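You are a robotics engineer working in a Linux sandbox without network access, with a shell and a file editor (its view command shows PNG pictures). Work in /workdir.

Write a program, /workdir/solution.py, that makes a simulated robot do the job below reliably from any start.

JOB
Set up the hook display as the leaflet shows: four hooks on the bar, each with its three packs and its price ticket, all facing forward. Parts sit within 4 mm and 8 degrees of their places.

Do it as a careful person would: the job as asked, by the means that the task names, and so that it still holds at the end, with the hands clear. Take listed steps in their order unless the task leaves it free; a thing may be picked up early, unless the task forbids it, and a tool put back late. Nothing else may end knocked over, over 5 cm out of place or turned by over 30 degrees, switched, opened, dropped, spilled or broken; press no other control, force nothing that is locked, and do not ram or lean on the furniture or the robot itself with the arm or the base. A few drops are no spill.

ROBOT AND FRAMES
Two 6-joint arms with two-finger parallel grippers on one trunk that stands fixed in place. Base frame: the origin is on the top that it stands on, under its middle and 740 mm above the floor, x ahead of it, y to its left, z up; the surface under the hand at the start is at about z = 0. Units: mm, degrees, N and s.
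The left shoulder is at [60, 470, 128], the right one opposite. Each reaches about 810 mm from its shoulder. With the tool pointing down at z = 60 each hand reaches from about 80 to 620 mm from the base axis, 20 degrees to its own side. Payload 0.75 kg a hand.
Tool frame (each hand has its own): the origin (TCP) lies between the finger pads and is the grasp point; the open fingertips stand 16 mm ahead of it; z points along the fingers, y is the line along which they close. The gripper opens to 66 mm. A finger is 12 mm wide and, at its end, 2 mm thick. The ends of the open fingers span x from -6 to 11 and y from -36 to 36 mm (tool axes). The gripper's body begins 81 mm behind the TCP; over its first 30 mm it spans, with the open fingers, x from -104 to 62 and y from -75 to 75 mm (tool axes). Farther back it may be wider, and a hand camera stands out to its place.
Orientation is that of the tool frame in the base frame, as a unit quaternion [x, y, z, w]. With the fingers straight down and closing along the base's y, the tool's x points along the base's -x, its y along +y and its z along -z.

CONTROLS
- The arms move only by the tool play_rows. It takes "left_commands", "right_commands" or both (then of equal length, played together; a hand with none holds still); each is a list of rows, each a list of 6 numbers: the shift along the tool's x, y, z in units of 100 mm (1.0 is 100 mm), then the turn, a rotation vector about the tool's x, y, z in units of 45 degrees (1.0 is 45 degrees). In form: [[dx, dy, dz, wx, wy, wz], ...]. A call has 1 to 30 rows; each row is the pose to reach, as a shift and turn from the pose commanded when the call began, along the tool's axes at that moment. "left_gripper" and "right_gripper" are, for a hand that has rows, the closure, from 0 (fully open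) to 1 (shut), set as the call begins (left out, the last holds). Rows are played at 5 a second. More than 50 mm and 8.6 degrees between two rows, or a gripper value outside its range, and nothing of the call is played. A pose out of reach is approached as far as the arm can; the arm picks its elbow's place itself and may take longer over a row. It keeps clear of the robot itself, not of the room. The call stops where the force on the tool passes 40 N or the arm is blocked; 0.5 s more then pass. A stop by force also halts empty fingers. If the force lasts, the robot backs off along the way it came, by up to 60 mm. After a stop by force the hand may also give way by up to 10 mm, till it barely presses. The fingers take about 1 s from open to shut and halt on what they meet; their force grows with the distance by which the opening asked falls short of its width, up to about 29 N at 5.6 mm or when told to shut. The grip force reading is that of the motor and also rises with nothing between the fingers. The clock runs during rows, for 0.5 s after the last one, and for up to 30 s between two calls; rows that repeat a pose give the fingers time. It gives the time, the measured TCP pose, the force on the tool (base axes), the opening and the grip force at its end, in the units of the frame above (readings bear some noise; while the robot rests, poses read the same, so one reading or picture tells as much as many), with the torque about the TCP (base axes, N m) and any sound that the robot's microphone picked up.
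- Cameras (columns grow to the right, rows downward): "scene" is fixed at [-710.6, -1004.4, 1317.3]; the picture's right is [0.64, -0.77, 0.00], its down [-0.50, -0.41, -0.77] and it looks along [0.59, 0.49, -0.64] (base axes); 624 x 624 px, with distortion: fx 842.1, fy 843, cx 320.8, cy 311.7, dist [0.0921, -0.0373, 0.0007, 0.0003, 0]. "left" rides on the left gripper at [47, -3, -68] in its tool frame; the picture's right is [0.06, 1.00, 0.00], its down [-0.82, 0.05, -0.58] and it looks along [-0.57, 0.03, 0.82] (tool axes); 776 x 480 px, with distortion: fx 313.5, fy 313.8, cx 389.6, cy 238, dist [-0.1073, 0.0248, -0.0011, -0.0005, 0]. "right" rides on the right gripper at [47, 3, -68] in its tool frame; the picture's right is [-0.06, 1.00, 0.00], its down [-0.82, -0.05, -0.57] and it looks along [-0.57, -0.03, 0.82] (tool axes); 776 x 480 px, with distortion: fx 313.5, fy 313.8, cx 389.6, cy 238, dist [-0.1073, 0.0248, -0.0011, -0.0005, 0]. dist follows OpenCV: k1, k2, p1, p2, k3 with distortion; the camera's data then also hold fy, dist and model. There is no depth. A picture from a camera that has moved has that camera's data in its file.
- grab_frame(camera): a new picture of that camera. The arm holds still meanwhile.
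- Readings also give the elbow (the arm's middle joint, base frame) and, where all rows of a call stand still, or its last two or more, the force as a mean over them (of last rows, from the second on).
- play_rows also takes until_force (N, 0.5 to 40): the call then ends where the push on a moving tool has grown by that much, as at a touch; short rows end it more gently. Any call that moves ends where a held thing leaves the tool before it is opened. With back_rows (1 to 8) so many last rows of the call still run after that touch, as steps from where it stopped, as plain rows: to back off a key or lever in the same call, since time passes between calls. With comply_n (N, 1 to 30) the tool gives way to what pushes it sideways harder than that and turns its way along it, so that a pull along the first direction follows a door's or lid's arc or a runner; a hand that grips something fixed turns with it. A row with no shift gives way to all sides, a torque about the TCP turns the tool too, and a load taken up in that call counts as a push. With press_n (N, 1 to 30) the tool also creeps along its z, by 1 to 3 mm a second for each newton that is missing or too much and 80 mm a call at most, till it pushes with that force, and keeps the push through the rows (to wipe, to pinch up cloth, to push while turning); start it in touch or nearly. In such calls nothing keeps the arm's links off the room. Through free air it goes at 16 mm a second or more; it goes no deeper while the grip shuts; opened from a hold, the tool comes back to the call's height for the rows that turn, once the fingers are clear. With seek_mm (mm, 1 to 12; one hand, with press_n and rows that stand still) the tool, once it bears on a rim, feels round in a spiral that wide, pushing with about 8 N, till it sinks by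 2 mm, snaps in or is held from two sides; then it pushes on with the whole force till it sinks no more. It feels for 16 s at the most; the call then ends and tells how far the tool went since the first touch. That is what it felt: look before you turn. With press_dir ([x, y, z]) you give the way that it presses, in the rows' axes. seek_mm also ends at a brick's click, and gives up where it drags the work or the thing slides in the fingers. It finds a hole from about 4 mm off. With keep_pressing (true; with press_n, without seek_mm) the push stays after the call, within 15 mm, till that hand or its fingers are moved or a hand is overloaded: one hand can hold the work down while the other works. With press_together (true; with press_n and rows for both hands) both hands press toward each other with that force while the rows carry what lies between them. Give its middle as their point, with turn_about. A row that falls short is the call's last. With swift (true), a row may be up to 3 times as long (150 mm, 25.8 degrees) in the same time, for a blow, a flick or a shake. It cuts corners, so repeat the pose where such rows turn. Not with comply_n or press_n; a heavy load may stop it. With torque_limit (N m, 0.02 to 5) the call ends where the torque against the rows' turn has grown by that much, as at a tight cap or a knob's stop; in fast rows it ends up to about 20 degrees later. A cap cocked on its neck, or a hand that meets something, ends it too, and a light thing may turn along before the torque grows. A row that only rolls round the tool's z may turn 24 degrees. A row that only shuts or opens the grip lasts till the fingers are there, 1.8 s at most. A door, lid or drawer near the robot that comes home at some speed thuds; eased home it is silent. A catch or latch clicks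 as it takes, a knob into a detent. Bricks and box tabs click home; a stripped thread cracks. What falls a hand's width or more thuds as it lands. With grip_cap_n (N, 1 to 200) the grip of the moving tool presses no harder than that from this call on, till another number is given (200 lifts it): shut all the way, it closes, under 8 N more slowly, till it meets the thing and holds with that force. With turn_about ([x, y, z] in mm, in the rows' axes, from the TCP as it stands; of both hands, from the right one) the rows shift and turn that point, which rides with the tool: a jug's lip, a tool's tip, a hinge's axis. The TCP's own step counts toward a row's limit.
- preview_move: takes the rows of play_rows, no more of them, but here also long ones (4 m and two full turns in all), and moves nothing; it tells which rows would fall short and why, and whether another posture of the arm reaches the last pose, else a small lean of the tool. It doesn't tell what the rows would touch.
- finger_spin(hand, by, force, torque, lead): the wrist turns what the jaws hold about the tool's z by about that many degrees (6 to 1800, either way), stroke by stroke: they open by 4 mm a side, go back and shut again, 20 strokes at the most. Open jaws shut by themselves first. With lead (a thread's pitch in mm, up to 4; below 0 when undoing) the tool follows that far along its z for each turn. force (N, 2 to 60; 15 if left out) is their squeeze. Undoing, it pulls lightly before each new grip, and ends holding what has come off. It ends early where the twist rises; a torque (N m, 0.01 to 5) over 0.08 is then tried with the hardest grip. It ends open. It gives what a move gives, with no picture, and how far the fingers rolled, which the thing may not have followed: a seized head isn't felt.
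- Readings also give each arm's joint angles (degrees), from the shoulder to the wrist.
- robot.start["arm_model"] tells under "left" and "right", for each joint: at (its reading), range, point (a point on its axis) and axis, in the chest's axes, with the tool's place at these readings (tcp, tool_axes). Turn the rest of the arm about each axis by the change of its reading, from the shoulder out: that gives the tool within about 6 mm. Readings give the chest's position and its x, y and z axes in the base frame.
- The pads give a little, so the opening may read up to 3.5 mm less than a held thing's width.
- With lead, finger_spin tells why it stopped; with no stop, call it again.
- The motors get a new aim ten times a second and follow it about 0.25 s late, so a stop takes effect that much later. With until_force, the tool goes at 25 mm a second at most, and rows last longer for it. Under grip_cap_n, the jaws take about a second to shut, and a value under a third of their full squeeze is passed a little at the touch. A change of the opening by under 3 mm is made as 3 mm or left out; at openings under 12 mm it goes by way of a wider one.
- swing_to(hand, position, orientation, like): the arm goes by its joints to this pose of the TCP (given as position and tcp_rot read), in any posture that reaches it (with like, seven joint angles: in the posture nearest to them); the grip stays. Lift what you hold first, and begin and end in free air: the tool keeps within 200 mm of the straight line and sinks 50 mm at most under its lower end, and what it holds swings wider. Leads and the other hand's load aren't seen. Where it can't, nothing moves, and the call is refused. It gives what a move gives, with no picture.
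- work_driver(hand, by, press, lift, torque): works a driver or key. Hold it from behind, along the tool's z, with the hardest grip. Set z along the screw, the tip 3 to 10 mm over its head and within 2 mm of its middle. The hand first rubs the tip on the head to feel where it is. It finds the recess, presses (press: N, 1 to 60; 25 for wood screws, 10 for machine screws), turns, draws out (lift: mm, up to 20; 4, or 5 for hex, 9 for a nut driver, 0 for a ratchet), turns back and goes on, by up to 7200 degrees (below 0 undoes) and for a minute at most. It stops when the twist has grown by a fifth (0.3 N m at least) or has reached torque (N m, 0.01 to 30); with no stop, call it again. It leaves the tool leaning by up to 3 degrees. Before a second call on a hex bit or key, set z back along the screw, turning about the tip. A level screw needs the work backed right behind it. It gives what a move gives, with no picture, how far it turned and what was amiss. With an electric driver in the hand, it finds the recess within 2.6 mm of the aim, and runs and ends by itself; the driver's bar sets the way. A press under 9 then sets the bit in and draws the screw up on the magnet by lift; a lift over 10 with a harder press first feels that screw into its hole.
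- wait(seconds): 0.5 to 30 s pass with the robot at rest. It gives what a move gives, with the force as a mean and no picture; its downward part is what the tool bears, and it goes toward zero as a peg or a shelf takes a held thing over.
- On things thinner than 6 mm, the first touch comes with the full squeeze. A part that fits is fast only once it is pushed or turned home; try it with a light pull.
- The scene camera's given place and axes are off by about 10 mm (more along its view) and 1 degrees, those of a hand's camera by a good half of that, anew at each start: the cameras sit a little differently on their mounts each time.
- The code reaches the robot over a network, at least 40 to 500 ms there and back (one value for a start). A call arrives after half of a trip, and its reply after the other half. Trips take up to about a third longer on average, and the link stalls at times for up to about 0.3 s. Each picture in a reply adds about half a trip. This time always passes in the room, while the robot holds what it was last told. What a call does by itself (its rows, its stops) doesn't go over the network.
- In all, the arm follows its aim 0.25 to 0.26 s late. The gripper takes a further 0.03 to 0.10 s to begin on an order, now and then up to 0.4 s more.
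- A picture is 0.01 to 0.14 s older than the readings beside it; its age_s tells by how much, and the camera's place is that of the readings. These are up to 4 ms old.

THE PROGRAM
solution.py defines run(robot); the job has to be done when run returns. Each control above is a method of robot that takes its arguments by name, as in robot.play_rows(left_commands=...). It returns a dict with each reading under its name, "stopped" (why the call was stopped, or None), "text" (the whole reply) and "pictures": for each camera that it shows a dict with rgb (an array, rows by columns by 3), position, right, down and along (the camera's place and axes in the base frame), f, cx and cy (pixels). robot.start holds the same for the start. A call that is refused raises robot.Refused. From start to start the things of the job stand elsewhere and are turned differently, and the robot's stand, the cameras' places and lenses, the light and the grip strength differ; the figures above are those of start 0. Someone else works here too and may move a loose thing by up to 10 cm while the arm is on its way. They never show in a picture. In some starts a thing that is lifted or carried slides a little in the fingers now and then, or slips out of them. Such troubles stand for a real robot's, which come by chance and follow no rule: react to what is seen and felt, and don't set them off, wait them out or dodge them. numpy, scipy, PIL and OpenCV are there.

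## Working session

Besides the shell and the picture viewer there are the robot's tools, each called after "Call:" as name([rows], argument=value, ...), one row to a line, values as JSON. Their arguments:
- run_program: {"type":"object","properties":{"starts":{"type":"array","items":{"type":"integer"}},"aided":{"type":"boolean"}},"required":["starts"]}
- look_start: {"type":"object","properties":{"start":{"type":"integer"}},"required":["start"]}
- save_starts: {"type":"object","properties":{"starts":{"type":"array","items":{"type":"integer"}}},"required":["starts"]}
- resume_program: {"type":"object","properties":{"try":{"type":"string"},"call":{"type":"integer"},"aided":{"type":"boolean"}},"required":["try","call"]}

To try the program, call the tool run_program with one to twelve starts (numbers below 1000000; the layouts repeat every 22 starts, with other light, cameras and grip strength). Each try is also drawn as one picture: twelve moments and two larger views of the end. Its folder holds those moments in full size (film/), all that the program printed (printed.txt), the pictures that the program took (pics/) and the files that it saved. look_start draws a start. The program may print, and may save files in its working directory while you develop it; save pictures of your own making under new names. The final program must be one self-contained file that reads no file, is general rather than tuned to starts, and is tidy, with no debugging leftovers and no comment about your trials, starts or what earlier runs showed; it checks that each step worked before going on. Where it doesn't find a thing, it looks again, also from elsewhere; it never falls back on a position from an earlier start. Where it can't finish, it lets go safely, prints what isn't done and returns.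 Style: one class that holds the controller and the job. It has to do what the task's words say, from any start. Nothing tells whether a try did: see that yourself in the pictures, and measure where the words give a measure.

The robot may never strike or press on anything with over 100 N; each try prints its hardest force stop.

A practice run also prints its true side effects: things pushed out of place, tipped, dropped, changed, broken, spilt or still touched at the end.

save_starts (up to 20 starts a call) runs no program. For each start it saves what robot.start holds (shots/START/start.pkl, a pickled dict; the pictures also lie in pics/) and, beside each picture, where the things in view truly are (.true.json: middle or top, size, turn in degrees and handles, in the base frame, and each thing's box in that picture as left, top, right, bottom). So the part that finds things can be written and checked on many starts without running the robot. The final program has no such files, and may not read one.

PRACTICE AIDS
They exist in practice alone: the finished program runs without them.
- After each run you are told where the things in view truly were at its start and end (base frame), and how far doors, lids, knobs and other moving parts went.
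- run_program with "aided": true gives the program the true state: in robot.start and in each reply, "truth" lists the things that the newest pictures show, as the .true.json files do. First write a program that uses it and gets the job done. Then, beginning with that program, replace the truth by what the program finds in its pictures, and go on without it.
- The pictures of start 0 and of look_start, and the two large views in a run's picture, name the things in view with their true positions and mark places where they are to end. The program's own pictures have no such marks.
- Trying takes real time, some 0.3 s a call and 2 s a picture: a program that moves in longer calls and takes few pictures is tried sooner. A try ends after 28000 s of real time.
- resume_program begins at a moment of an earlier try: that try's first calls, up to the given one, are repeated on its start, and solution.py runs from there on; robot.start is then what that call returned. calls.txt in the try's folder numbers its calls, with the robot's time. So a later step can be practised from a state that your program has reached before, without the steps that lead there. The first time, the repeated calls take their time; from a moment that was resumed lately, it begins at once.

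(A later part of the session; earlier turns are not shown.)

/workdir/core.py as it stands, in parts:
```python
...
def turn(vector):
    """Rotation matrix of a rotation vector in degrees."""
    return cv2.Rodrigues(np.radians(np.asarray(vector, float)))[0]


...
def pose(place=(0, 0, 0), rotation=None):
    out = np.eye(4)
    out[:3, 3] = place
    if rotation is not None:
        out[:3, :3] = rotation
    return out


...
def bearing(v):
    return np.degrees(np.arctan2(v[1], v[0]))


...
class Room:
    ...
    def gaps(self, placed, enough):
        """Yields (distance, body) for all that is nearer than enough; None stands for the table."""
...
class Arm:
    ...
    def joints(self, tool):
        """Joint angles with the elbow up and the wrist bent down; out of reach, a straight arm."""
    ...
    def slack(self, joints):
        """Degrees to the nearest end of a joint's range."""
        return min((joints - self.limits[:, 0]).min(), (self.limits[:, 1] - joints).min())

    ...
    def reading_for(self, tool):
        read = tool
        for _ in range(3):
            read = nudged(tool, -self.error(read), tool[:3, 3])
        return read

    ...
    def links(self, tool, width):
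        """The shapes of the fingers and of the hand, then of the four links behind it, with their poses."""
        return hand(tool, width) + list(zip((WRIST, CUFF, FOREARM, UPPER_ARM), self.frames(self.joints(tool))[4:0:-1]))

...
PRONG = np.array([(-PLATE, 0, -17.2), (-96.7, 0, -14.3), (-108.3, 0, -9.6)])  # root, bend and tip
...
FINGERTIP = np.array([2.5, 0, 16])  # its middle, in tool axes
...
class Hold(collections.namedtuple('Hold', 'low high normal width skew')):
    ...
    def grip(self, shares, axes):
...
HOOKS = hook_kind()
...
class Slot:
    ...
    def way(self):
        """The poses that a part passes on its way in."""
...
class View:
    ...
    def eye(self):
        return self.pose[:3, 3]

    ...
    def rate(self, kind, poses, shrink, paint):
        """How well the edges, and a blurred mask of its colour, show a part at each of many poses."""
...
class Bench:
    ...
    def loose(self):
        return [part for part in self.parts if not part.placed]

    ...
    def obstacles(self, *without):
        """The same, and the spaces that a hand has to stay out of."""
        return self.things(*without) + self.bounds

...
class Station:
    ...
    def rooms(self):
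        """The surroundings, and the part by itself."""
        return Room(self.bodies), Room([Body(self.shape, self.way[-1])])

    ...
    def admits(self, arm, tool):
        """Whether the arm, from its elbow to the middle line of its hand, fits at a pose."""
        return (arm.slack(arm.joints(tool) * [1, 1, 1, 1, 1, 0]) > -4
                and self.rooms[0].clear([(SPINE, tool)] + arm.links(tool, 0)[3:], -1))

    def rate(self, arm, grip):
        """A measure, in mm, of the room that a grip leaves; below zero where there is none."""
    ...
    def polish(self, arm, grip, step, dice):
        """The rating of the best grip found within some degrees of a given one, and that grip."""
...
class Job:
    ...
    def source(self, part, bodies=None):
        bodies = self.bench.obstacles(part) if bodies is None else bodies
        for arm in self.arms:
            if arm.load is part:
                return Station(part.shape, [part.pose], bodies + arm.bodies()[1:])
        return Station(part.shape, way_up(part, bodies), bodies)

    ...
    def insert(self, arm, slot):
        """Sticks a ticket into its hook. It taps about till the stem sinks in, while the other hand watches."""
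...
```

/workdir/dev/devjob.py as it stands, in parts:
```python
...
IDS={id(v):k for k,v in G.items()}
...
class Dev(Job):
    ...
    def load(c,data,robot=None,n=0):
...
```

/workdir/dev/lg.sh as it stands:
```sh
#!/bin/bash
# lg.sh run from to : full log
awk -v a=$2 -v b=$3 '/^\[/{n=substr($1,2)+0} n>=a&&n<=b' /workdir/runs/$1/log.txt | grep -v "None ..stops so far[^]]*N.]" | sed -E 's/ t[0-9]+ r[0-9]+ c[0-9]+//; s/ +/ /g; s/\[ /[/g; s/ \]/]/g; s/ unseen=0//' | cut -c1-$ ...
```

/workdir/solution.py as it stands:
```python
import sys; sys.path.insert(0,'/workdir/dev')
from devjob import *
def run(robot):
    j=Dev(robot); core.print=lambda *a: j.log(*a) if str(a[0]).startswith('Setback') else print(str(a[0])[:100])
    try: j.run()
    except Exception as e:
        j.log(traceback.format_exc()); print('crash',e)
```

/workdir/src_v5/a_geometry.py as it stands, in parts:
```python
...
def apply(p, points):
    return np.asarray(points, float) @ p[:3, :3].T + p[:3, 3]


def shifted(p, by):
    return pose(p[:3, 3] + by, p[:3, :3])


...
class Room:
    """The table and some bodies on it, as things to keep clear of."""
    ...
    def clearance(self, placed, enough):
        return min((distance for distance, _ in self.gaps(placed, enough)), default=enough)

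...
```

```bash
cd /workdir && cat dev/see.py dev/ev.sh; W=200 dev/ev.sh 034_start81 | cut -c1-190 | head -30; W=200 dev/lg.sh 034_start85 235 282 | cut -c1-200; python - <<'E'
import sys; sys.path.insert(0,'dev')
from devjob import *
for f in('runs/034_start81/st/0540.pkl','runs/034_start85/st/0282.pkl'):
    j=Dev.load(f); print(j.bench.origin)
    for p in j.bench.loose():
        if p.kind.name=='hook' or '81' in f: print(p.kind,p.middle-j.bench.origin,bearing(p.pose[:3,0]),p.pose[2,:3],p.failures,p.moves,p.searches,len(p.grips))
E
```

```text
# see.py run x y z [n]: crops of the nearest looks at a point
from devjob import *
from replay import *
run=sys.argv[1]; p=np.array(sys.argv[2:5],float); n=int(sys.argv[5]) if len(sys.argv)>5 else 6
lo,hi=(map(int,sys.argv[6:8]) if len(sys.argv)>7 else (0,9999))
out=[]
for f in looks(run):
    if not lo<=int(f[-8:-4])<=hi: continue
    name,pic,st,tr=getlook(f); s=Dev.load(st)
    if s.bench is None: continue
    arm=s.arms[name=='right']; s.robot=Fake(); s.robot.pic=pic; v=Job.photograph(s,arm); v.pose=arm.tool@arm.mount
    if Bench.coverage(v,p[None],[])[0]>0:
        d=np.linalg.norm(p-v.eye); c=v.project(p)[0]; w=int(110*v.f/d)
        im=cv2.getRectSubPix(np.clip(255*(v.rgb[:,:,::-1]/255.)**(1/1.5),0,255).astype(np.uint8),(2*w,int(1.5*w)),tuple(map(float,c)))
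        im=cv2.resize(im,(520,390),interpolation=cv2.INTER_CUBIC); cv2.putText(im,f[-8:-4],(5,20),0,.7,(0,255,255),2); out.append((d,im))
cv2.imwrite('tmp/m.jpg',grid([i for d,i in sorted(out,key=lambda o:o[0])[:n]],3))
#!/bin/bash
# ev.sh run [from] [to] : events
grep -E "MOVE|SETBACK|REPLY|CORRECT|Error|ready" /workdir/runs/$1/log.txt | grep -v "None ..stops so far[^]]*N.]" | awk -v a=${2:-0} -v b=${3:-99999} '{n=substr($1,2)+0} n>=a&&n<=b' | sed -E 's/ r[0-9]+ c[0-9]+//; s/ +/ /g; s/\[ /[/g; s/\(the readings.*//; s/; the commanded.*//; s/approach/a/; s/closing/c/; s/([0-9]{2})\.[0-9]?/\1/g' | cut -c1-${W:-150}
[10 t21] ready True [436 -22 -0. ] [array([-6.3, 4.1, 5.7, -0.1, -0.3, -0.2]), array([4.7, -2. , 1. , 0.1, -0.4, 0.5])]
[55 t152] MOVE left blue pack [387 75 61] -> [231 197 91] cost 1.8 a [-0.5 0. -0.9] c [-0. -1. -0.] plan 38s
[71 t208] MOVE right green pack [375 -28 51] -> [181 -127 71] cost 2.0 a [0.3 0. -1. ] c [-0. -1. -0.] plan 38s
[90 t276] MOVE right hook [262 54 22] -> hook 4 cost 2.3 a [0.3 0. -1. ] c [0. 1. 0.] plan 35s
[112 t334] MOVE left hook [423 494 16] -> hook 1 cost 2.7 a [0.2 0. -1. ] c [0. 1. 0.] plan 31s
[134 t402] MOVE left hook [495 313 22] -> [379 269 31] cost 3.7 a [-0.1 0. -1. ] c [-0. -1. -0.] plan 35s
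[154 t474] MOVE left hook [331 272 17] -> hook 2 cost 3.1 a [0.6 0. -0.8] c [0. 1. 0.] plan 33s
[176 t541] CORRECT hook 2 [-0.4 1.3 -1.9 -0. -2.3 -0.1]
[188 t557] CORRECTED hook 2 [-0.3 -0.9 -1.7 0.1 -1.1 0. ] | true display hook [385, 30, 197] yaw -90 tilt 1
[188 t557] MOVE left hook [174 368 21] -> [329 65 31] cost 6.2 a [0.2 0. -1. ] c [-0. -1. -0.] plan 2.6s
[207 t592] MOVE left hook [280 72 15] -> [325 67 31] cost 4.6 a [0.4 0. -0.9] c [0. 1. 0.] plan 1.9s
[225 t620] MOVE left hook [282 48 15] -> [66 -174 31] cost 4.2 a [0.3 0. -0.9] c [-0. -1. -0.] plan 2.1s
[245 t658] MOVE right hook [80 -125 14 ] -> hook 3 cost 3.8 a [0.3 0. -0.9] c [-0. -1. -0.] plan 1.8s
[270 t702] MOVE right red pack [231 -282 65] -> red pack 1 cost 0.3 a [0.3 0. -1. ] c [-0. -1. -0.] plan 2.5s
[290 t737] MOVE left blue pack [233 198 60] -> blue pack 1 cost 1.0 a [0.3 0. -1. ] c [0. 1. 0.] plan 2.7s
[312 t775] MOVE left green pack [144 63 49] -> green pack 1 cost 0.5 a [0.3 0. -1. ] c [-0. -1. -0.] plan 2.4s
[330 t806] MOVE right yellow pack [138 -331 58] -> yellow pack 1 cost 3.2 a [0.3 0. -1. ] c [0. 1. 0.] plan 3.1s
[350 t842] MOVE left green pack [183 -127 50] -> green pack 2 cost 1.0 a [0.3 0. -1. ] c [-0. -1. -0.] plan 3.0s
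[372 t885] MOVE left blue pack [340 378 61] -> blue pack 2 cost 0.7 a [0.3 0. -1. ] c [0. 1. 0.] plan 3.0s
[395 t927] MOVE left red pack [80 303 66] -> red pack 2 cost 2.5 a [0.7 0. -0.7] c [-0. -1. -0.] plan 3.7s
[414 t962] MOVE left yellow pack [299 504 54] -> [231 72 81] cost 1.3 a [0.3 0. -1. ] c [0. 1. 0.] plan 3.8s
[432 t1001] MOVE right yellow pack [228 73 56] -> yellow pack 2 cost 1.2 a [0.3 0. -1. ] c [-0. -1. -0.] plan 2.7s
[451 t1039] MOVE left blue pack [248 -43 62] -> blue pack 3 cost 1.0 a [0.3 0. -1. ] c [-0. -1. -0.] plan 2.8s
[474 t1084] MOVE left red pack [523 183 65] -> red pack 3 cost 2.6 a [0.7 0. -0.7] c [-0. -1. -0.] plan 3.5s
[499 t1131] MOVE right green pack [-31 -347 51] -> [131 -77 71] cost 2.2 a [-0.5 0. -0.9] c [0. 1. 0.] plan 3.3s
[519 t1170] MOVE left green pack [132 -77 51] -> green pack 3 cost 1.1 a [0.3 0. -1. ] c [-0. -1. -0.] plan 3.1s
[540 t1210] NO MOVE for ['yellow pack 3'] missing []
[540 t1210] NO MOVE for ['yellow pack 3'] missing []
 if COUNT['nomove']>1: raise SystemError('dev cap')
SystemError: dev cap
[236] look left 0.3s loc=1 [-0. 0.9 0.8 -0. 0.3 -0.] unseen=28 inhand=[0. -0. 0.1 0. -0.1 0.1] w=3.4
[237] settle(2.5) [0.2 0.2 1.6 0.1 -0.1 -0.3] -> [0.2 0.2 1.6 0.1 -0.1 -0.3] in 0
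[237] carry to [341.2 429.8 36.] miss [0.2 0.2 1.6] F=[0.2 1.6 2.4]
[238] lower to [341.2 429.8 28.5] +0 miss [-2. -0.4 -1.5] F=[-1.3 0.5 4.8]
[241] look left 0.4s loc=1 [-0.2 0.5 0.3 -0. 0.1 0.1] unseen=28
[241] PUT hook [355.3 482.9 16.6] err [2.5 3.9 -6.4 -7.7 2.8 0.] seen True | true display hook [357.0, 483.0, 16.0] yaw 167.0 tilt 9
[241] MOVE left hook [355.3 482.9 16.6] -> hook 3 cost 3.1 approach [0.7 0. -0.7] closing [0. 1. 0.] plan 1.1s
[245] look left 0.4s loc=1 [-0.2 0.3 0.7 -0. 0. -0.1] unseen=28
[248] look left 0.4s loc=1 [-0.3 0.6 0.1 0. -0.1 -0.1] unseen=28
[250] look left 0.4s loc=1 [0. 0.2 -0.1 -0. 0. -0.] unseen=28
[252] look left 0.4s loc=1 [0.1 0.1 0. 0. -0.1 0.] unseen=28
[252] SETBACK a hook does not show clearly
[252] Setback: a hook does not show clearly.
[254] look left 2.4s loc=1 [-0.1 -0.8 0.1 -0. 0.1 -0.] unseen=58
[256] look left 5.1s loc=1 [-0.6 0.1 0.2 -0. 0.1 -0.1] unseen=33
 + hook [355.4 483.8 17.] rest=0 yaw=-104
[258] look left 0.4s loc=1 [-0.2 0.2 0.4 0. -0.1 0.] unseen=28
[258] MOVE left hook [355.7 483.5 16.4] -> hook 3 cost 3.1 approach [0.7 0. -0.7] closing [0. 1. 0.] plan 1.1s
[261] look left 0.4s loc=1 [0.6 -0.5 0. -0.1 0. -0.] unseen=28
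[264] look left 0.3s loc=1 [-0.5 0.6 0. 0.1 -0.1 -0.] unseen=28
[266] settle(1.6) [1.4 -0.3 1.6 0.2 0. -0.] -> [0.9 0.3 0.2 0.5 -0.1 -0.4] in 1
[269] look left 0.4s loc=1 [-0.7 0.7 0. 0.1 -0. -0.] unseen=28 inhand=[-0.4 0.2 -0.5 0.7 -0.2 0.3] w=29.4
[269] took hook w 29.4
[273] look left 0.4s loc=1 [-0.3 -0.5 -0.1 -0.1 0. 0.] unseen=28 inhand=[0.3 0.1 -0.4 0.1 -0.2 -0.] w=29.4
[274] settle(2) [0.1 0.2 0.1 0. -0.1 0.1] -> [0.1 0.2 0.1 0. -0.1 0.1] in 0
[274] carry to [432.3 -11.1 227.] miss [0.1 0.2 0.1] F=[-4.4 8. -3.8]
[275] look left 0.4s loc=1 [0.4 -0.3 -0.5 0. 0.1 0.1] unseen=28 inhand=[-0.2 -0. 0.3 0. 0.3 0.] w=29.4
[275] settle((1, 0.8, 3)) [-0.3 0.4 0.4 -0. -0.5 0.] -> [-0.3 0.4 0.4 -0. -0.5 0.] in 0
[276] lower to [432.8 -11.1 205.] +8 miss [-0.8 0.1 0.8] F=[4. -10.5 2.3]
[277] settle((3, 0.5, 3)) [-0.7 0.3 0.4 0.1 -0.2 -0.] -> [-0.7 0.3 0.4 0.1 -0.2 -0.] in 0
[277] carry to [432.8 -11.1 208.] miss [-0.7 0.3 0.4] F=[5.3 -9.4 2.3]
[278] lower to [432.8 -11.1 205.] +-1.5 miss [-0.7 -0.6 -1.] F=[4.4 -9.7 2.]
[279] look left 0.4s loc=1 [-0.2 -0. 0.2 0. -0.1 0.] unseen=28 inhand=[0.3 -0. -0.4 -0.4 -0.3 -0.2] w=29.4
[282] look left 0.3s loc=1 [-0.4 0.3 0. -0.1 -0.1 -0.1] unseen=28
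[282] PUT hook [382. -10.3 196.3] err [-0.3 0.7 -1.7 0. -2. 0.3] seen True | true display hook [384.0, -9.0, 196.0] yaw -90.0 tilt 2
[282] NO MOVE for ['hook 4'] missing []
[282] NO MOVE for ['hook 4'] missing []
[282] Traceback (most recent call last):
 File "solution.py", line 5, in run
 try: j.run()
 ~~~~~^^
 File "/workdir/core.py", line 2700, in run
 self.work()
 ~~~~~~~~~^^
 File "/workdir/core.py", line 2678, in work
 if self.knocks > 3 or not self.advance():
 ~~~~~~~~~~~~^^
 File "/workdir/dev/devjob.py", line 159, in advance
 try: return Job.advance(s)
 ~~~~~~~~~~~^^^
 File "/workdir/core.py", line 2657, in advance
 move = self.next_move(slots)
 File "/workdir/dev/devjob.py", line 142, in next_move
 if COUNT['nomove']>1: raise SystemError('dev cap')
 ^^^^^^^^^^^^^^^^^^^^^^^^^^^^
SystemError: dev cap

[436.  -22.3  -0. ]
green ticket [ -22.7 -413.8   26.7] -0.2609333688994807 [ 0. -0.  1.] 0 0 0 0
blue ticket [ -22.9 -317.5   26.7] 0.23737902818045384 [0. 0. 1.] 0 0 0 0
red ticket [  33.5 -414.2   26.7] 0.734144724180374 [0. 0. 1.] 0 0 0 0
yellow ticket [  32.3 -317.2   26.5] 0.903556994717022 [0. 0. 1.] 0 0 0 0
yellow pack [34.8 22.3 56.8] 7.636222601326173 [0. 0. 1.] 0 0 6 0
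[432.8  33.9  -0. ]
hook [-10.8 187.6  50.2] 173.0465661747436 [-0.7  0.   0.7] 0 0 0 0
```

```bash
cd /workdir && python dev/see.py 034_start85 422 221 50 6 && cp tmp/m.jpg tmp/a.jpg && python dev/see.py 034_start81 471 0 80 3 && python - <<'E'
import cv2,numpy as np
cv2.imwrite('/workdir/tmp/m.jpg',np.vstack([cv2.imread('/workdir/tmp/a.jpg'),cv2.imread('/workdir/tmp/m.jpg')]))
E
```

```text
(no output)
```

View /workdir/tmp/m.jpg

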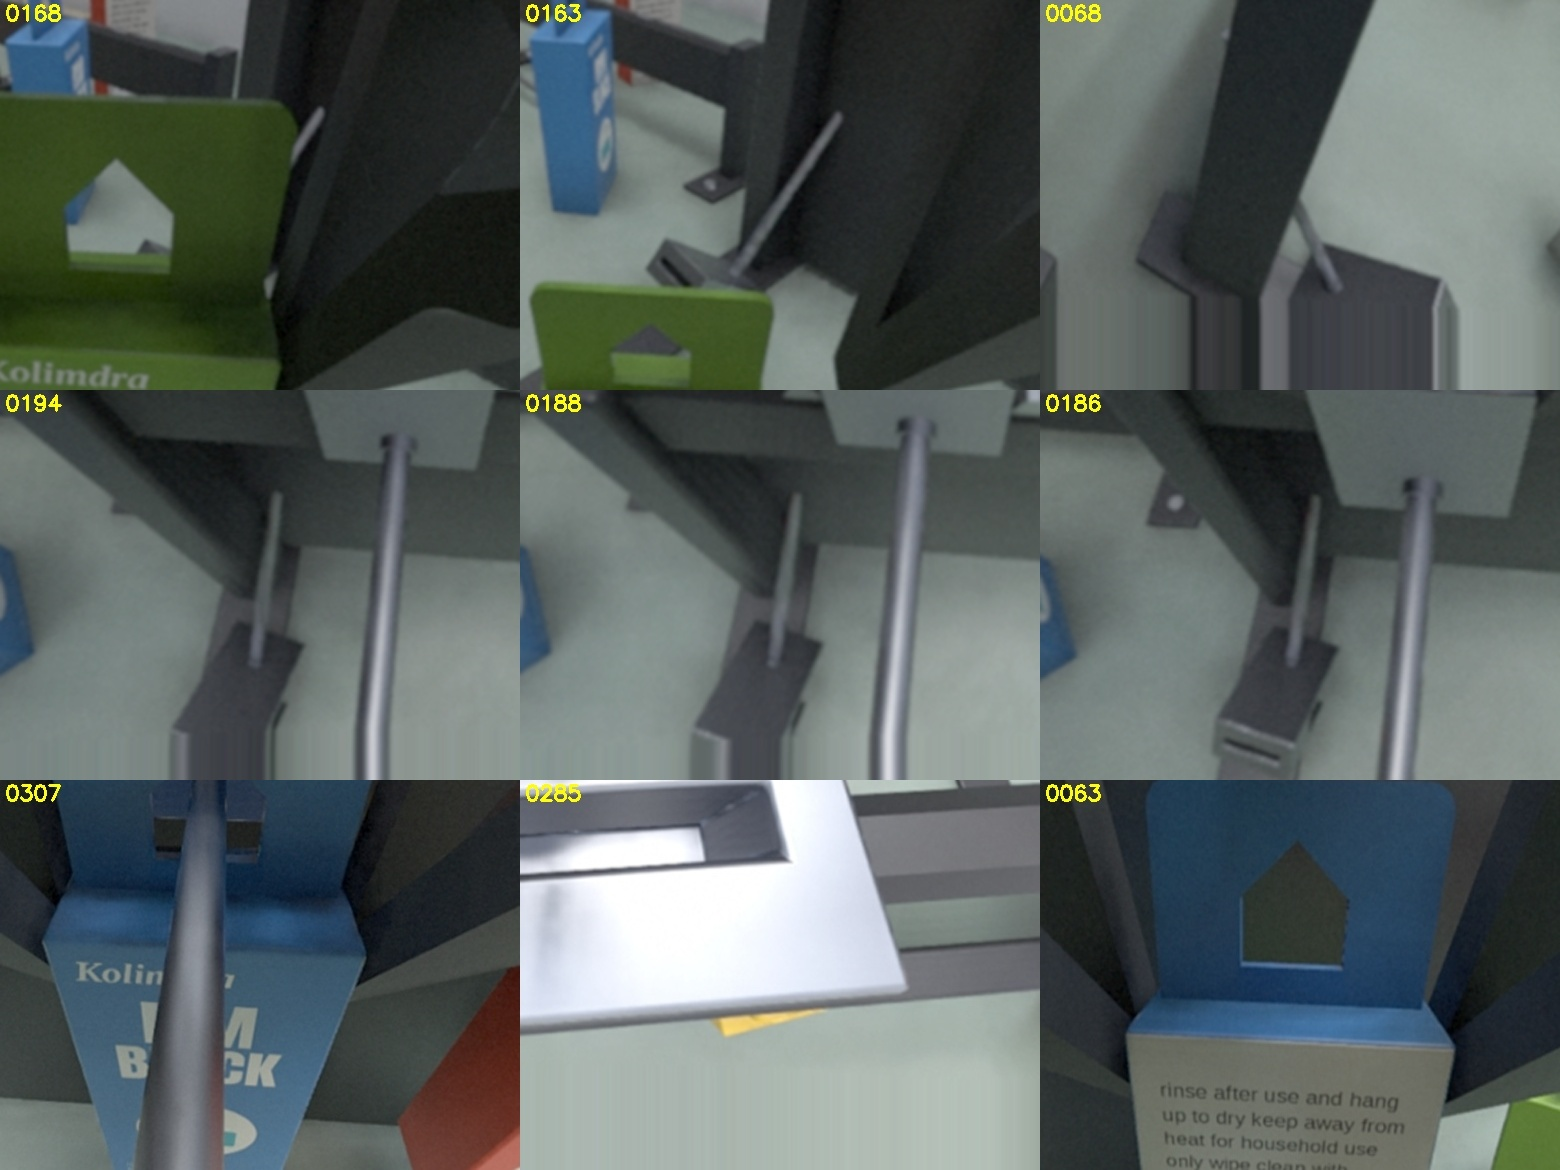

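```bash
cd /workdir && sed -n 60,277p src/a_geometry.py; cat tmp/w.py; python - <<'E'
import sys; sys.path.insert(0,'dev')
from devjob import *
j=Dev.load('runs/034_start85/st/0282.pkl'); B=j.bench
p=[p for p in B.loose() if p.kind is HOOKS][0]
print(p.pose-pose(B.origin)+np.eye(4), apply(p.pose,PRONG)-B.origin)
room=Room(B.obstacles(p)); print(room.clearance([(p.shape,p.pose)],5))
for d in (Z*8,Z*25,(-9,0,9),(-7,-7,9),(-20,0,9)): print(d,room.clearance([(p.shape,shifted(p.pose,d))],5))
print(j.arms[0].hand,j.arms[0].upper,j.arms[0].fore)
E
```

```text
    return pose(rotation @ (p[:3, 3] - pivot) + pivot + step[:3], rotation @ p[:3, :3])


def difference(a, b, point=(0, 0, 0)):
    """Shift of a point that rides on the pose, and turn, that lead from b to a."""
    return np.r_[apply(a, point) - apply(b, point), turn_of(a[:3, :3] @ b[:3, :3].T)]


def leverage(away):
    """How such a step moves what lies some way from its pivot."""
    return np.block([[np.eye(3), np.radians(np.cross(np.eye(3), away)).T], [np.zeros((3, 3)), np.eye(3)]])


def between(a, b, share):
    step = difference(b, a) * share
    return nudged(a, step, a[:3, 3])


def stepped(poses, spacing):
    """Poses along the straight lines through some poses, no farther apart than the spacing."""
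    out = [poses[0]]
    for a, b in zip(poses, poses[1:]):
        count = int(np.linalg.norm(difference(b, a) * [1, 1, 1, 3, 3, 3]) / spacing) + 1
        out += [between(a, b, (k + 1) / count) for k in range(count)]
    return out


def angle(u, v):
    return np.degrees(np.arccos(np.clip(np.dot(unit(u), unit(v)), -1, 1)))


def wrap(degrees):
    return (degrees + 180) % 360 - 180


def bearing(v):
    return np.degrees(np.arctan2(v[1], v[0]))


def pointing(heading, tilt=0.0):
    """Tool axes with the camera looking toward a heading and the fingers leaning that way."""
    return turn(Z * heading) @ turn(Y * -tilt) @ np.diag([-1.0, 1.0, -1.0])


# --------------------------------------------------------------------------------------- shapes

class Solid:
    """A convex solid between two polygons whose corners match."""

    def __init__(self, lower, upper, rounded=False):
        lower, upper = np.array(lower, float), np.array(upper, float)
        n = len(lower)
        self.corners = np.vstack([lower, upper])
        self.faces = [lower, upper] + [self.corners[[i, (i + 1) % n, (i + 1) % n + n, i + n]]
                                       for i in range(n)]
        planes = []
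        for face in self.faces:
            normal = unit(np.cross(face, np.roll(face, -1, 0)).sum(0))
            normal *= np.sign(normal @ (face.mean(0) - self.corners.mean(0)))
            planes.append(np.r_[normal, -(face @ normal).max()])
        self.planes = np.array(planes)
        self.edges = []
        for i in range(n):
            j = (i + 1) % n
            self.edges += [(i, j, 0, 2 + i, False), (i + n, j + n, 1, 2 + i, False),
                           (j, j + n, 2 + i, 2 + j, rounded)]


def prism(outline, axis, low, high):
    """A polygon, given in the two other axes, drawn out along one axis."""
    outline = np.array(outline, float)
    return Solid(np.insert(outline, axis, low, 1), np.insert(outline, axis, high, 1))


def block(x, y, z):
    return prism([(x[0], y[0]), (x[1], y[0]), (x[1], y[1]), (x[0], y[1])], 2, *z)


def rod(start, end, radius):
    start, end = np.array(start, float), np.array(end, float)
    along = unit(end - start)
    across = unit(np.cross(along, Y if abs(along[1]) < 0.9 else X))
    angles = (np.arange(12) + 0.5) * np.pi / 6
    ring = radius * (np.outer(np.cos(angles), across)
                     + np.outer(np.sin(angles), np.cross(along, across)))
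    return Solid(start + ring, end + ring, rounded=True)


class Shape:
    """A union of solids, with points sampled along the edges that a camera can see."""

    def __init__(self, solids, spacing=1.0, may_graze=False):
        self.solids, self.spacing = solids, spacing
        self.may_graze = may_graze  # the table, or the top of another such shape where that is low
        self.corners = np.vstack([s.corners for s in solids])
        self.low, self.high = self.corners.min(0), self.corners.max(0)
        self.middle = (self.low + self.high) / 2
        self.radius = np.linalg.norm(self.high - self.middle)
        most = max(len(s.planes) for s in solids)
        self.planes = np.array([np.vstack([s.planes] + [s.planes[:1]] * (most - len(s.planes)))
                                for s in solids], np.float32)
        rows = []
        for solid in solids:
            for i, j, one, other, rounded in solid.edges:
                a, b = solid.corners[i], solid.corners[j]
                n = int(np.linalg.norm(b - a) / spacing + 0.63)
                if n:
                    fixed = np.r_[unit(b - a), solid.planes[one, :3], solid.planes[other, :3], rounded]
                    rows.append(np.c_[a + np.outer((np.arange(n) + 0.5) / n, b - a),
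                                      np.tile(fixed, (n, 1))])
        rows = np.vstack(rows)
        self.points, self.along = rows[:, :3], rows[:, 3:6]
        self.sides, self.rounded = rows[:, 6:12].reshape(-1, 2, 3), rows[:, 12] > 0
        self.rank = np.arange(len(rows)) * 0.6180339887 % 1
        filled = np.zeros(len(rows))
        across = np.cross(self.along, self.sides[:, 0])
        for a in (np.arange(24) + 0.5) * np.pi / 12:
            filled += self.distance(self.points + 0.1 * (np.cos(a) * self.sides[:, 0]
                                                         + np.sin(a) * across)) < 0
        self.real = np.where(self.rounded, filled < 13, (filled != 12) & (filled < 24))
        self.probes = np.vstack([self.corners, self.points[self.real & (self.rank * 4 < spacing)]])

    def skin(self, count):
        """About so many points spread over the surface, and their normals."""
        triangles = [(face[0], a - face[0], b - face[0], plane[:3]) for solid in self.solids
                     for face, plane in zip(solid.faces, solid.planes) for a, b in zip(face[1:], face[2:])]
        corner, u, v, normals = np.array(triangles).transpose(1, 0, 2)
        areas = np.cumsum(np.linalg.norm(np.cross(u, v), axis=1))
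        k = np.searchsorted(areas, (np.arange(count) + 0.5) / count * areas[-1])
        shares = np.outer(np.arange(count), [0.7548777, 0.5698403]) % 1
        shares = np.where(shares.sum(1, keepdims=True) > 1, 1 - shares, shares)
        points = corner[k] + u[k] * shares[:, :1] + v[k] * shares[:, 1:]
        outside = self.distance(points + 0.2 * normals[k]) > 0
        return points[outside], normals[k][outside]

    def distance(self, points):
        """A lower bound of the distance from the shape; below zero inside it."""
        points = np.asarray(points, np.float32)
        return (self.planes[:, :, :3] @ points.T + self.planes[:, :, 3:]).max(1).min(0)

    def hides(self, eye, points, margin):
        """Which points lie behind the shape, grown by a margin, as seen from the eye."""
        start = (self.planes[:, :, :3] @ eye.astype(np.float32) + self.planes[:, :, 3] - margin)[:, :, None]
        rate = self.planes[:, :, :3] @ (points - eye).astype(np.float32).T
        with np.errstate(divide='ignore', invalid='ignore'):
            at = -start / rate
        enter = np.where(rate < 0, at, 0).max(1)
        leave = np.where(rate >= 0, at, 1).min(1)
        return (np.maximum(enter, 0) < np.minimum(leave, 1)).any(0)


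def gap(a, at_a, b, at_b, enough):
    """A lower bound of the distance between two placed shapes, or enough if it is more."""
    relative = inverse(at_b) @ at_a
    for probes, shape in ((apply(relative, a.probes), b), (apply(inverse(relative), b.probes), a)):
        reach = max(enough, 0)
        near = ((probes > shape.low - reach) & (probes < shape.high + reach)).all(1)
        if near.any():
            enough = min(enough, float(shape.distance(probes[near]).min()))
    return enough


def grounded(shape, rotation):
    """The pose of a shape, so turned, that touches the table."""
    return pose(Z * -(shape.corners @ rotation[2]).min(), rotation)


def lowest(placed):
    """The height of the lowest corner of some (shape, pose) pairs."""
    return min((shape.corners @ at[2, :3]).min() + at[2, 3] for shape, at in placed)


class Body:
    """A shape at a pose. With a spread (mm and degrees, base axes) a fit may move it."""

    def __init__(self, shape, at):
        self.shape, self.pose = shape, at
        self.pivot = shape.middle
        self.anchor, self.spread = at, None

    @property
    def middle(self):
        return apply(self.pose, self.shape.middle)

    def loosen(self, spread, anchor=None):
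        self.anchor = self.pose if anchor is None else anchor
        self.spread = np.array(spread, float)
        return self


class Room:
    """The table and some bodies on it, as things to keep clear of."""

    def __init__(self, bodies):
        self.bodies = [(body.shape, body.pose, body) for body in bodies]
        corners = [apply(body.pose, body.shape.corners) for body in bodies]
        self.low = np.reshape([c.min(0) for c in corners], (-1, 3))
        self.high = np.reshape([c.max(0) for c in corners], (-1, 3))

    def gaps(self, placed, enough):
        """Yields (distance, body) for all that is nearer than enough; None stands for the table."""
        for shape, at in placed:
            corners = apply(at, shape.corners)
            low, high = corners.min(0), corners.max(0)
            height = 4 * low[2] + 6 if shape.may_graze else low[2]
            if height < enough:
                yield height, None
            for k in np.flatnonzero(((low - enough < self.high) & (high + enough > self.low)).all(1)):
                grazing = shape.may_graze and self.bodies[k][0].may_graze and low[2] < 22
                distance = gap(shape, shifted(at, Z * 6) if grazing else at, *self.bodies[k][:2], enough)
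                if distance < enough:
                    yield distance, self.bodies[k][2]

    def clearance(self, placed, enough):
        return min((distance for distance, _ in self.gaps(placed, enough)), default=enough)

    def clear(self, placed, needed):
        return next(self.gaps(placed, needed), None) is None
import sys; sys.path.insert(0,'dev')
from devjob import *
s=Dev.load('runs/032_start53/st/0081.pkl'); B=s.bench
NM=['fing','fing','hand','wrist','cuff','fore','upper']
def tight(src,a,g):
    tool=src.way[-1]@g.tool; out=[]
    for at in (tool, src.way[0] @ g.tool, shifted(tool, tool[:3, 2] * -28)):
        j=a.joints(a.reading_for(at))
        out.append((j.round().astype(int).tolist(),round(float(a.slack(j)),1),[(NM[i],'table' if b is None else IDS.get(id(b.shape),'?'),round(float(d),1)) for i,l in enumerate(a.links(at,g.opening)) for d,b in src.rooms[0].gaps([l],8)]))
    return out
print(B.origin, B.fixtures['leaflet'].pose[:3,3]-B.origin,B.leeway['leaflet'],s.arms[1].upper,s.arms[1].fore,s.arms[1].hand)
for p in B.loose():
    if p.kind is HOOKS and abs(p.middle[1])<150:
        src=s.source(p); a=s.arms[1]; print(p.pose[:3,3]-B.origin,apply(p.pose,PRONG)-B.origin,[ (w[:3,3]-p.pose[:3,3]) for w in src.way])
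        for hs in ([1],[2],[3]):
            dice=np.random.default_rng(0); found=[]; holds=[p.kind.holds[h] for h in hs]; self=src; arm=a
            for axes in Rotation.random(9000, rng=dice).as_matrix():
                hold, shares = holds[dice.integers(len(holds))], dice.uniform(size=3)
                if len(found) < 2400 and self.way[-1][2, :3] @ axes[:, 2] < 0 and self.admits(arm, self.way[-1] @ hold.grip(shares, axes).tool):
                    grips = [hold.grip(shares, axes @ turn(Z * roll)) for roll in range(0, 360, 20)]
                    found += [(self.rate(arm, grip), grip) for grip in grips]
            print(hs,len(found),sum(w>-np.inf for w,g in found))
            for count, step in ((24, 7), (12, 4), (6, 2.5), (6, 1.2)):
                found = [self.polish(arm, grip, step, dice) for worth, grip in sorted(found, key=lambda entry: -entry[0])[:count] if worth > -np.inf]
            for w,g in sorted(found,key=lambda e:-e[0])[:1]: print(round(w,1),g.hold.width,g.skew,apply(g.tool,FINGERTIP),(p.pose@g.tool)[:3,2],*tight(src,a,g),sep='\n   ')
[[ -0.7  -0.1  -0.7 -49.5]
 [  0.1  -1.    0.1 192.3]
 [ -0.7   0.    0.7  17.4]
 [  0.    0.    0.    1. ]] [[-31.4 190.1  12. ]
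 [ 25.3 183.1  79.6]
 [ 29.6 182.6  91.4]]
-2.4445276260375977
[0. 0. 8.] -2.4445276260375977
[ 0.  0. 25.] -2.4445276260375977
(-9, 0, 9) -2.4585514068603516
(-7, -7, 9) -2.486130714416504
(-20, 0, 9) 1.0857257843017578
199.7493929903168 305.878096633283 300.0220825206038
```

```bash
cd /workdir; ls -d runs/*_start{3,25,47,19,41,63} 2>/dev/null; for r in runs/*_start{3,25,19,41}; do [ -f $r/log.txt ] && { echo "== $r $(wc -l < $r/calls.txt)"; grep -E "MOVE.*hook|SETBACK|held fast" $r/log.txt | cut -c1-150 | head -12; }; done
```

```text
runs/011_start19
runs/013_start25
runs/024_start3
runs/026_start19
runs/026_start3
runs/027_start19
runs/028_start3
runs/029_start3
runs/030_start3
== runs/024_start3 5157
[150 t436 r591 c164] MOVE right hook [425.9 162.3  22.9] -> [ 141.7 -235.2   15. ] cost 10.4 approach [-0.   0.6 -0.8] closing [ 0.  -0.8 -0.6] plan 4
[161 t465 r622 c170] SETBACK a hook does not show clearly
[203 t600 r774 c217] MOVE right hook [294.9  63.2  23. ] -> hook 4 cost 2.2 approach [ 0.1  0.  -1. ] closing [-0. -1. -0.] plan 0.3s
[234 t677 r904 c267] MOVE left hook [426.1 162.2  22.7] -> [ 78.1 276.8  15. ] cost 6.2 approach [-0.   0.6 -0.8] closing [ 0.  -0.8 -0.6] plan 30.8s
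[245 t726 r944 c270] SETBACK a hook does not show clearly
[274 t817 r1076 c328] MOVE left hook [426.9 164.4  22.9] -> [374.8 581.   15. ] cost 6.7 approach [-0.   0.6 -0.8] closing [ 0.  -0.8 -0.6] plan 30.8s
[284 t865 r1113 c331] SETBACK a hook does not show clearly
[321 t992 r1260 c378] MOVE left hook [383.  350.4  22.4] -> hook 1 cost 2.7 approach [ 0.2  0.  -1. ] closing [0. 1. 0.] plan 0.2s
[344 t1048 r1341 c399] MOVE left hook [631.  402.9  23. ] -> [406.4 566.9  31.2] cost 3.4 approach [ 0.1  0.  -1. ] closing [0. 1. 0.] plan 0.7s
[359 t1082 r1376 c409] SETBACK a hook slipped out of the left hand
[371 t1115 r1422 c427] NO MOVE for ['hook 2', 'hook 3'] missing ['hook']
[469 t1454 r1839 c575] MOVE left hook [426.2 162.4  22.9] -> [405.3 596.4  15. ] cost 7.3 approach [ 0.3  0.6 -0.7] closing [-0.   0.8  0.7] plan 38.1
== runs/026_start3 122
[86 t249 r601 c132] MOVE right hook [294.4  64.6  21.5] -> [ 147.4 -278.    31.2] cost 2.8 approach [ 0.1  0.  -1. ] closing [-0. -1. -0.] plan 2.4s
[107 t284 r652 c137] MOVE left hook [429.1 159.9  16.4] -> [371.4 523.2  31.2] cost 9.0 approach [-0.4 -0.6 -0.7] closing [ 0.9 -0.2 -0.3] plan 3.3s
[122 t321 r715 c161] SETBACK the left arm finds no clear route
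[122 t321 r717 c162] MOVE left hook [431.3 164.4  51.3] -> [400.5 501.9  31.2] cost 5.1 approach [-0.1 -0.7 -0.7] closing [ 1.  -0.1 -0. ] plan 1.1s
[122 t321 r736 c178] SETBACK the left arm finds no clear route
[122 t321 r737 c179] MOVE left hook [431.3 164.4  51.3] -> [376.7  -3.6  31.2] cost 5.6 approach [-0.1 -0.7 -0.7] closing [ 1.  -0.1 -0. ] plan 1.1s
[122 t321 r757 c195] SETBACK the left arm finds no clear route
[122 t321 r759 c197] MOVE left hook [431.3 164.4  51.3] -> [367.6  -0.9  31.2] cost 3.6 approach [-0.1 -0.7 -0.7] closing [ 1.  -0.1 -0. ] plan 1.2s
[122 t321 r782 c213] SETBACK the left arm finds no clear route
[122 t321 r783 c214] MOVE left hook [431.3 164.4  51.3] -> [376.2 503.1  31.2] cost 4.0 approach [-0.1 -0.7 -0.7] closing [ 1.  -0.1 -0. ] plan 1.0s
[122 t321 r800 c228] SETBACK the left arm finds no clear route
== runs/028_start3 138
== runs/029_start3 140
== runs/030_start3 139
== runs/013_start25 56
== runs/011_start19 44
== runs/026_start19 175
[137 t359 r723 c161] MOVE left hook [429.7 223.9  50.3] -> hook 1 cost 2.6 approach [ 0.2  0.  -1. ] closing [-0. -1. -0.] plan 2.2s
[150 t397 r788 c174] SETBACK a hook slipped out of the left hand
[157 t418 r823 c186] MOVE left hook [412.3 135.4  16.5] -> hook 1 cost 3.7 approach [ 0.  -0.7 -0.7] closing [1. 0. 0.] plan 1.6s
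[169 t438 r847 c189] SETBACK the left arm was stopped
[169 t438 r848 c189] MOVE left hook [411.9 130.5  19.8] -> hook 2 cost 2.2 approach [ 0.  -0.7 -0.7] closing [ 1. -0.  0.] plan 0.1s
[170 t441 r852 c189] SETBACK the left arm was stopped
[170 t441 r852 c190] MOVE left hook [411.1 128.3  20.9] -> hook 3 cost 2.3 approach [ 0.  -0.7 -0.7] closing [ 1. -0.  0.] plan 0.1s
[171 t446 r863 c193] SETBACK the left arm was stopped
[171 t446 r863 c193] MOVE left hook [410.4 126.1  22.2] -> hook 2 cost 3.2 approach [ 0.  -0.7 -0.7] closing [ 1. -0.  0.] plan 0.0s
[172 t448 r868 c194] SETBACK the left arm was stopped
== runs/027_start19 171
```

```bash
cd /workdir && W=220 dev/lg.sh 026_start19 137 170 | cut -c1-220 | head -50; cat runs/027_start19/solution.py | tail -25; cat runs/027_start19/printed.txt | head -30; cat runs/030_start3/solution.py | tail -25; cat runs/03*_start3/printed.txt | head -30
```

```text
[137] look left 0.4s loc=1 [0.5 0.2 0.3 -0.1 -0. 0.1] unseen=28
[137] PUT green pack [178.7 178.8 50.8] err [-0.4 -1. -1.2 -0.3 -0.1 -0.] seen True | true scourer pack [176.0, 178.0, 52.0] yaw -80.0 tilt 0
[137] MOVE left hook [429.7 223.9 50.3] -> hook 1 cost 2.6 approach [0.2 0. -1.] closing [-0. -1. -0.] plan 2.2s
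[139] look left 0.4s loc=1 [-2.1 -0.6 -0.7 0.1 -0.2 -0.1] unseen=28
[142] look left 0.4s loc=1 [3.8 -0.9 -1.1 0.3 0.4 0.2] unseen=28
[143] settle(1.6) [0.3 0.2 -0. -0.1 -0.3 0.] -> [0.3 0.2 -0. -0.1 -0.3 0.] in 0
[146] look left 0.5s loc=1 [-0.4 0.6 1.7 -0.1 0.8 -0.3] unseen=28 inhand=[-0.9 0.6 0.1 0.8 -0.7 0.3] w=29.8
[146] took hook w 29.8
[148 t394] REPLY stopped in row 16 (left hand): the held thing left the tool; the commanded pose is now the measured one ['stopped in row 16 (left hand): the held thing left the tool; the commanded pose is now the measur
[150] SETBACK a hook slipped out of the left hand
[150] Setback: a hook slipped out of the left hand.
[152] look left 4.6s loc=1 [-1. 0.6 -0. -0.1 -0.2 -0.2] unseen=69
 + hook [412.1 135.2 14.4] rest=0 yaw=154
[155] look left 4.6s loc=1 [-0.6 -1. 0. 0.2 0. 0.] unseen=42
[157] look left 0.4s loc=1 [-0.1 -1. 0.2 0. -0. 0.1] unseen=28
[157] MOVE left hook [412.3 135.4 16.5] -> hook 1 cost 3.7 approach [0. -0.7 -0.7] closing [1. 0. 0.] plan 1.6s
[160] look left 0.4s loc=1 [0. -0.6 -0.4 0.1 0. 0.] unseen=28
[163] look left 0.3s loc=1 [-0.3 -1.3 0.3 -0.2 0. 0.4] unseen=28
[165] settle(1.6) [0.6 1.1 -1.7 -0.1 -0.3 0.1] -> [0. 0.6 -0.4 -0. 0.1 0.1] in 1
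[168] look left 0.4s loc=1 [-0.9 -1.6 0.9 -0.3 0.1 0.1] unseen=28 inhand=[0. 0.1 -0.3 0.2 0.3 -1.4] w=15.8
[168] took hook w 15.8
[169 t438] REPLY stopped in row 6 (left hand): the force on the tool passed its limit at 40 N (the readings are from after the stop); the commanded pose is now the measured one ['stopped in row 6 (left hand): the force o
[169] SETBACK the left arm was stopped
[169] Setback: the left arm was stopped.
[169] MOVE left hook [411.9 130.5 19.8] -> hook 2 cost 2.2 approach [0. -0.7 -0.7] closing [1. -0. 0.] plan 0.1s
[170 t441] REPLY stopped in row 6 (left hand): the force on the tool passed its limit at 40 N (the readings are from after the stop); the commanded pose is now the measured one ['stopped in row 6 (left hand): the force o
[170] SETBACK the left arm was stopped
[170] Setback: the left arm was stopped.
[170] MOVE left hook [411.1 128.3 20.9] -> hook 3 cost 2.3 approach [0. -0.7 -0.7] closing [1. -0. 0.] plan 0.1s
import sys; sys.path.insert(0,'/workdir/dev')
from devjob import *
def run(robot):
    j=Dev.load('/workdir/runs/026_start19/st/0168.pkl',robot,166)
    arm=j.arms[0]; j.note(robot.start); arm.lose_aim(); p=arm.load
    d=unit(p.pose[:3,0]*[1,1,0]); print(d, arm.read[:3,3], robot.start['left_contact_force'])
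    for k in range(10):
        try: j.play(arm,[shifted(arm.aim,d*3),shifted(arm.aim,d*6)])
        except Setback as e: print(e); break
        r=j.robot.last; print(k,arm.read[:3,3],r['left_contact_force'],arm.width)
    j.look(arm); print(j.true_of(p))
[-0.9  0.4  0. ] [367.  152.2  45.3] [1.7, -1.9, 0.2]
0 [366.5 152.   45.2] [9.6, -13.6, 0.5] 15.8
1 [365.9 152.   45. ] [16.6, -20.6, -0.8] 16.0
2 [365.5 151.7  45. ] [23.2, -25.3, 0.0] 16.2
the left arm was stopped
| true display hook [411.0, 134.0, 16.0] yaw 65.0 tilt 9
import sys; sys.path.insert(0,'/workdir/dev')
from devjob import *
def run(robot):
    j=Dev.load('/workdir/runs/026_start3/st/0122.pkl',robot,120)
    arm=j.arms[0]; j.note(robot.start); arm.lose_aim(); p=arm.load; B=j.bench
    j.look(arm)
    a,b=apply(p.pose,PRONG[:2]); piv=a+(b-a)*(B.origin[0]+15.5-a[0])/(b-a)[0]; d=unit(p.pose[:3,0]*[1,1,0])
    t0=arm.tool
    for k in range(1,22):
        goal=nudged(shifted(t0,d*5*k),np.r_[0,0,4,0,0,35*k/20],piv)
        try: j.glide(arm,[goal],5,k>12)
        except Setback as e: print(e); break
        finally:
            r=j.robot.last
            if k>10: print(k,apply(p.pose,PRONG[1])-B.origin,r['left_contact_force'],r['left_wrist_torque'],arm.angles,arm.joints(arm.reading_for(goal))-arm.angles,difference(arm.aim,arm.read)[:3])
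    print(r['text'][:200])
11 [ -0.5 177.8  28. ] [-1.5, -0.8, 1.3] [0.03, 0.01, -0.01] [-20.5  68.3  33.9 -42.   88.1  89. ] [-0.3 -0.1  0.   0.  -0.1  0. ] [2.2 0.  7.1]
12 [  3.5 175.3  26.2] [1.7, -1.8, -1.4] [0.05, -0.01, -0.04] [-20.3  68.2  34.3 -42.   86.8  88. ] [-0.1  0.  -0.3 -0.3  0.3  0.1] [ 4.1 -2.7 20. ]
13 [  9.9 175.8  28. ] [1.3, -0.5, -1.2] [-0.03, 0.04, -0.15] [-19.7  68.1  34.1 -42.3  86.1  87.3] [-0.4  0.1 -0.  -0.2 -0.  -0.1] [ 5.5 -2.5 20. ]
14 [  9.7 172.9  23.7] [5.4, -2.7, 0.1] [0.08, -0.07, -0.12] [-19.7  68.1  35.2 -42.7  84.9  87. ] [ 0.1 -0.  -0.9 -0.   0.2 -0.7] [ 6.4 -0.7 21.2]
15 [  9.6 171.9  25. ] [-10.5, 2.8, -5.1] [-0.05, -0.3, -0.1] [-19.7  68.1  35.2 -42.7  84.9  86. ] [ 0.5 -0.1 -0.7 -0.3 -0.8 -0.5] [16.8  2.8 34.5]
16 [  9.5 169.5  25.6] [-5.2, 0.7, -2.3] [-0.04, 0.04, -0.4] [-19.9  67.9  35.3 -42.7  84.6  85.5] [ 1.1 -0.1 -0.5 -0.5 -1.5 -0.8] [21.8  7.2 34.2]
17 [  9.6 168.1  26.6] [-12.7, 3.6, -4.6] [-0.05, -0.13, -0.37] [-19.8  67.3  36.3 -42.7  83.8  84.8] [ 1.5  0.2 -1.1 -0.7 -1.8 -0.8] [26.5  9.8 33.9]
the left arm is not where it was sent
18 [  9.5 166.8  27.1] [-28.5, 8.1, -1.7] [0.02, -0.29, -0.37] [-19.8  67.1  36.8 -42.8  83.5  84.1] [ 2.   0.2 -1.1 -0.8 -2.5 -0.8] [ 4.4 -0.2 17.7]
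t: 349.4
left_position: [541.0, 153.4, 27.9]
left_tcp_rot: [0.692, 0.624, -0.336, 0.14]
left_contact_force: [-28.5, 8.1, -1.7]
left_wrist_torque: [0.02, -0.29, -0.37]
left_gripper_width: 15.6
left_gri
```

```bash
cd /workdir && ls runs/034_start81/st | grep -v look | head -5; cat > tmp/w2.py <<'E'
import sys; sys.path.insert(0,'dev')
from devjob import *
NM=['fing','fing','hand','wrist','cuff','fore','upper']
def tight(src,a,g):
    tool=src.way[-1]@g.tool; out=[]
    for at in (tool, src.way[0] @ g.tool, shifted(tool, tool[:3, 2] * -28)):
        j=a.joints(a.reading_for(at))
        out.append((j.round().astype(int).tolist(),round(float(a.slack(j)),1),[(NM[i],'table' if b is None else IDS.get(id(b.shape),'?'),round(float(d),1)) for i,l in enumerate(a.links(at,g.opening)) for d,b in src.rooms[0].gaps([l],8)]))
    return out
if __name__=='__main__':
  s=Dev.load(sys.argv[1]); B=s.bench
  for p in B.loose():
    if 0<(p.middle-B.origin)[0]<90 and abs((p.middle-B.origin)[1])<170:
        src=s.source(p); print(p.kind,p.pose[:3,3]-B.origin,bearing(p.pose[:3,0]),[ (w[:3,3]-p.pose[:3,3]) for w in src.way])
        for a in s.arms:
            t=time.time()
            dice=np.random.default_rng(0); found=[]; holds=p.kind.holds; self=src; arm=a
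            for axes in Rotation.random(9000, rng=dice).as_matrix():
                hold, shares = holds[dice.integers(len(holds))], dice.uniform(size=3)
                if len(found) < 2400 and self.way[-1][2, :3] @ axes[:, 2] < 0 and self.admits(arm, self.way[-1] @ hold.grip(shares, axes).tool):
                    grips = [hold.grip(shares, axes @ turn(Z * roll)) for roll in range(0, 360, 20)]
                    found += [(self.rate(arm, grip), grip) for grip in grips]
            print(a.name,len(found),sum(w>-np.inf for w,g in found),time.time()-t)
            for count, step in ((24, 7), (12, 4), (6, 2.5), (6, 1.2)):
                found = [self.polish(arm, grip, step, dice) for worth, grip in sorted(found, key=lambda entry: -entry[0])[:count] if worth > -np.inf]
            for w,g in sorted(found,key=lambda e:-e[0])[:2]: print(round(w,1),g.hold.width,round(g.skew),apply(g.tool,FINGERTIP),(p.pose@g.tool)[:3,2].round(2)*10,(p.pose@g.tool)[:3,1].round(2)*10,*['\n   '+str(x) for x in tight(src,a,g)])
E
python tmp/w2.py runs/034_start81/st/0071.pkl
```

```text
0010.pkl
0063.pkl
0071.pkl
0082.pkl
0090.pkl
yellow pack [35.3 22.6 81.6] 7.942401358038024 [array([39.6,  5.5, 25. ]), array([39.6,  5.5,  9. ]), array([8.9, 1.2, 9. ]), array([0., 0., 0.])]
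left 1854 318 6.750714540481567
-5.8 2 26 [ 0.   0.3 14.7] [-3.  -8.9 -3.4] [ 9.5 -3.1 -0.2] 
   ([-31, 60, 52, -73, 71, 105], 18.3, [('fing', 'gSTAND', -0.4), ('hand', 'gSTAND', -1.7), ('wrist', 'sred pack', 0.3), ('cuff', 'sred pack', 3.3)]) 
   ([-28, 67, 34, -70, 76, 95], 11.6, []) 
   ([-28, 58, 53, -72, 73, 106], 20.1, [('hand', 'gSTAND', -1.9), ('hand', 'sred pack', 5.5), ('wrist', 'sred pack', 2.1)])
-6.0 2 27 [ 0.  -2.6 19.1] [-3.2 -8.9 -3.3] [ 9.4 -3.3 -0.2] 
   ([-31, 61, 49, -72, 72, 104], 17.5, [('fing', 'gSTAND', 0.5), ('hand', 'gSTAND', -2.1), ('wrist', 'sred pack', 5.2), ('cuff', 'sred pack', 7.7)]) 
   ([-29, 68, 30, -69, 78, 93], 10.1, []) 
   ([-28, 59, 51, -72, 75, 104], 19.2, [('hand', 'gSTAND', -1.9), ('wrist', 'sred pack', 6.6)])
right 1242 156 4.502089262008667
-2.5 2 12 [  0.  -15.   19.3] [-2.7  9.5 -1.5] [ 9.5  2.4 -1.9] 
   ([29, 61, 58, 88, 73, 75], 16.9, [('fing', 'gSTAND', 0.2), ('hand', 'table', 7.1), ('hand', 'gSTAND', -0.8), ('cuff', 'gSTAND', 3.2)]) 
   ([28, 68, 40, 84, 75, 87], 10.6, [('hand', 'gSTAND', 7.0), ('wrist', 'fleaflet', 6.6), ('cuff', 'fleaflet', 5.0)]) 
   ([26, 60, 60, 87, 75, 74], 18.4, [('fing', 'gSTAND', 7.6), ('hand', 'gSTAND', -0.8), ('hand', 'fleaflet', 6.6)])
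-2.8 2 10 [  0. -15.  25.] [-2.6  9.5 -1.9] [9.6 2.8 0.9] 
   ([29, 60, 57, 85, 71, 61], 18.3, [('fing', 'gSTAND', 0.8), ('hand', 'gSTAND', -0.9), ('cuff', 'gSTAND', 1.9)]) 
   ([28, 66, 39, 82, 74, 72], 11.7, [('hand', 'gSTAND', 7.1)]) 
   ([26, 58, 60, 84, 74, 60], 20.0, [('hand', 'gSTAND', -1.1), ('hand', 'fleaflet', 6.5)])
```

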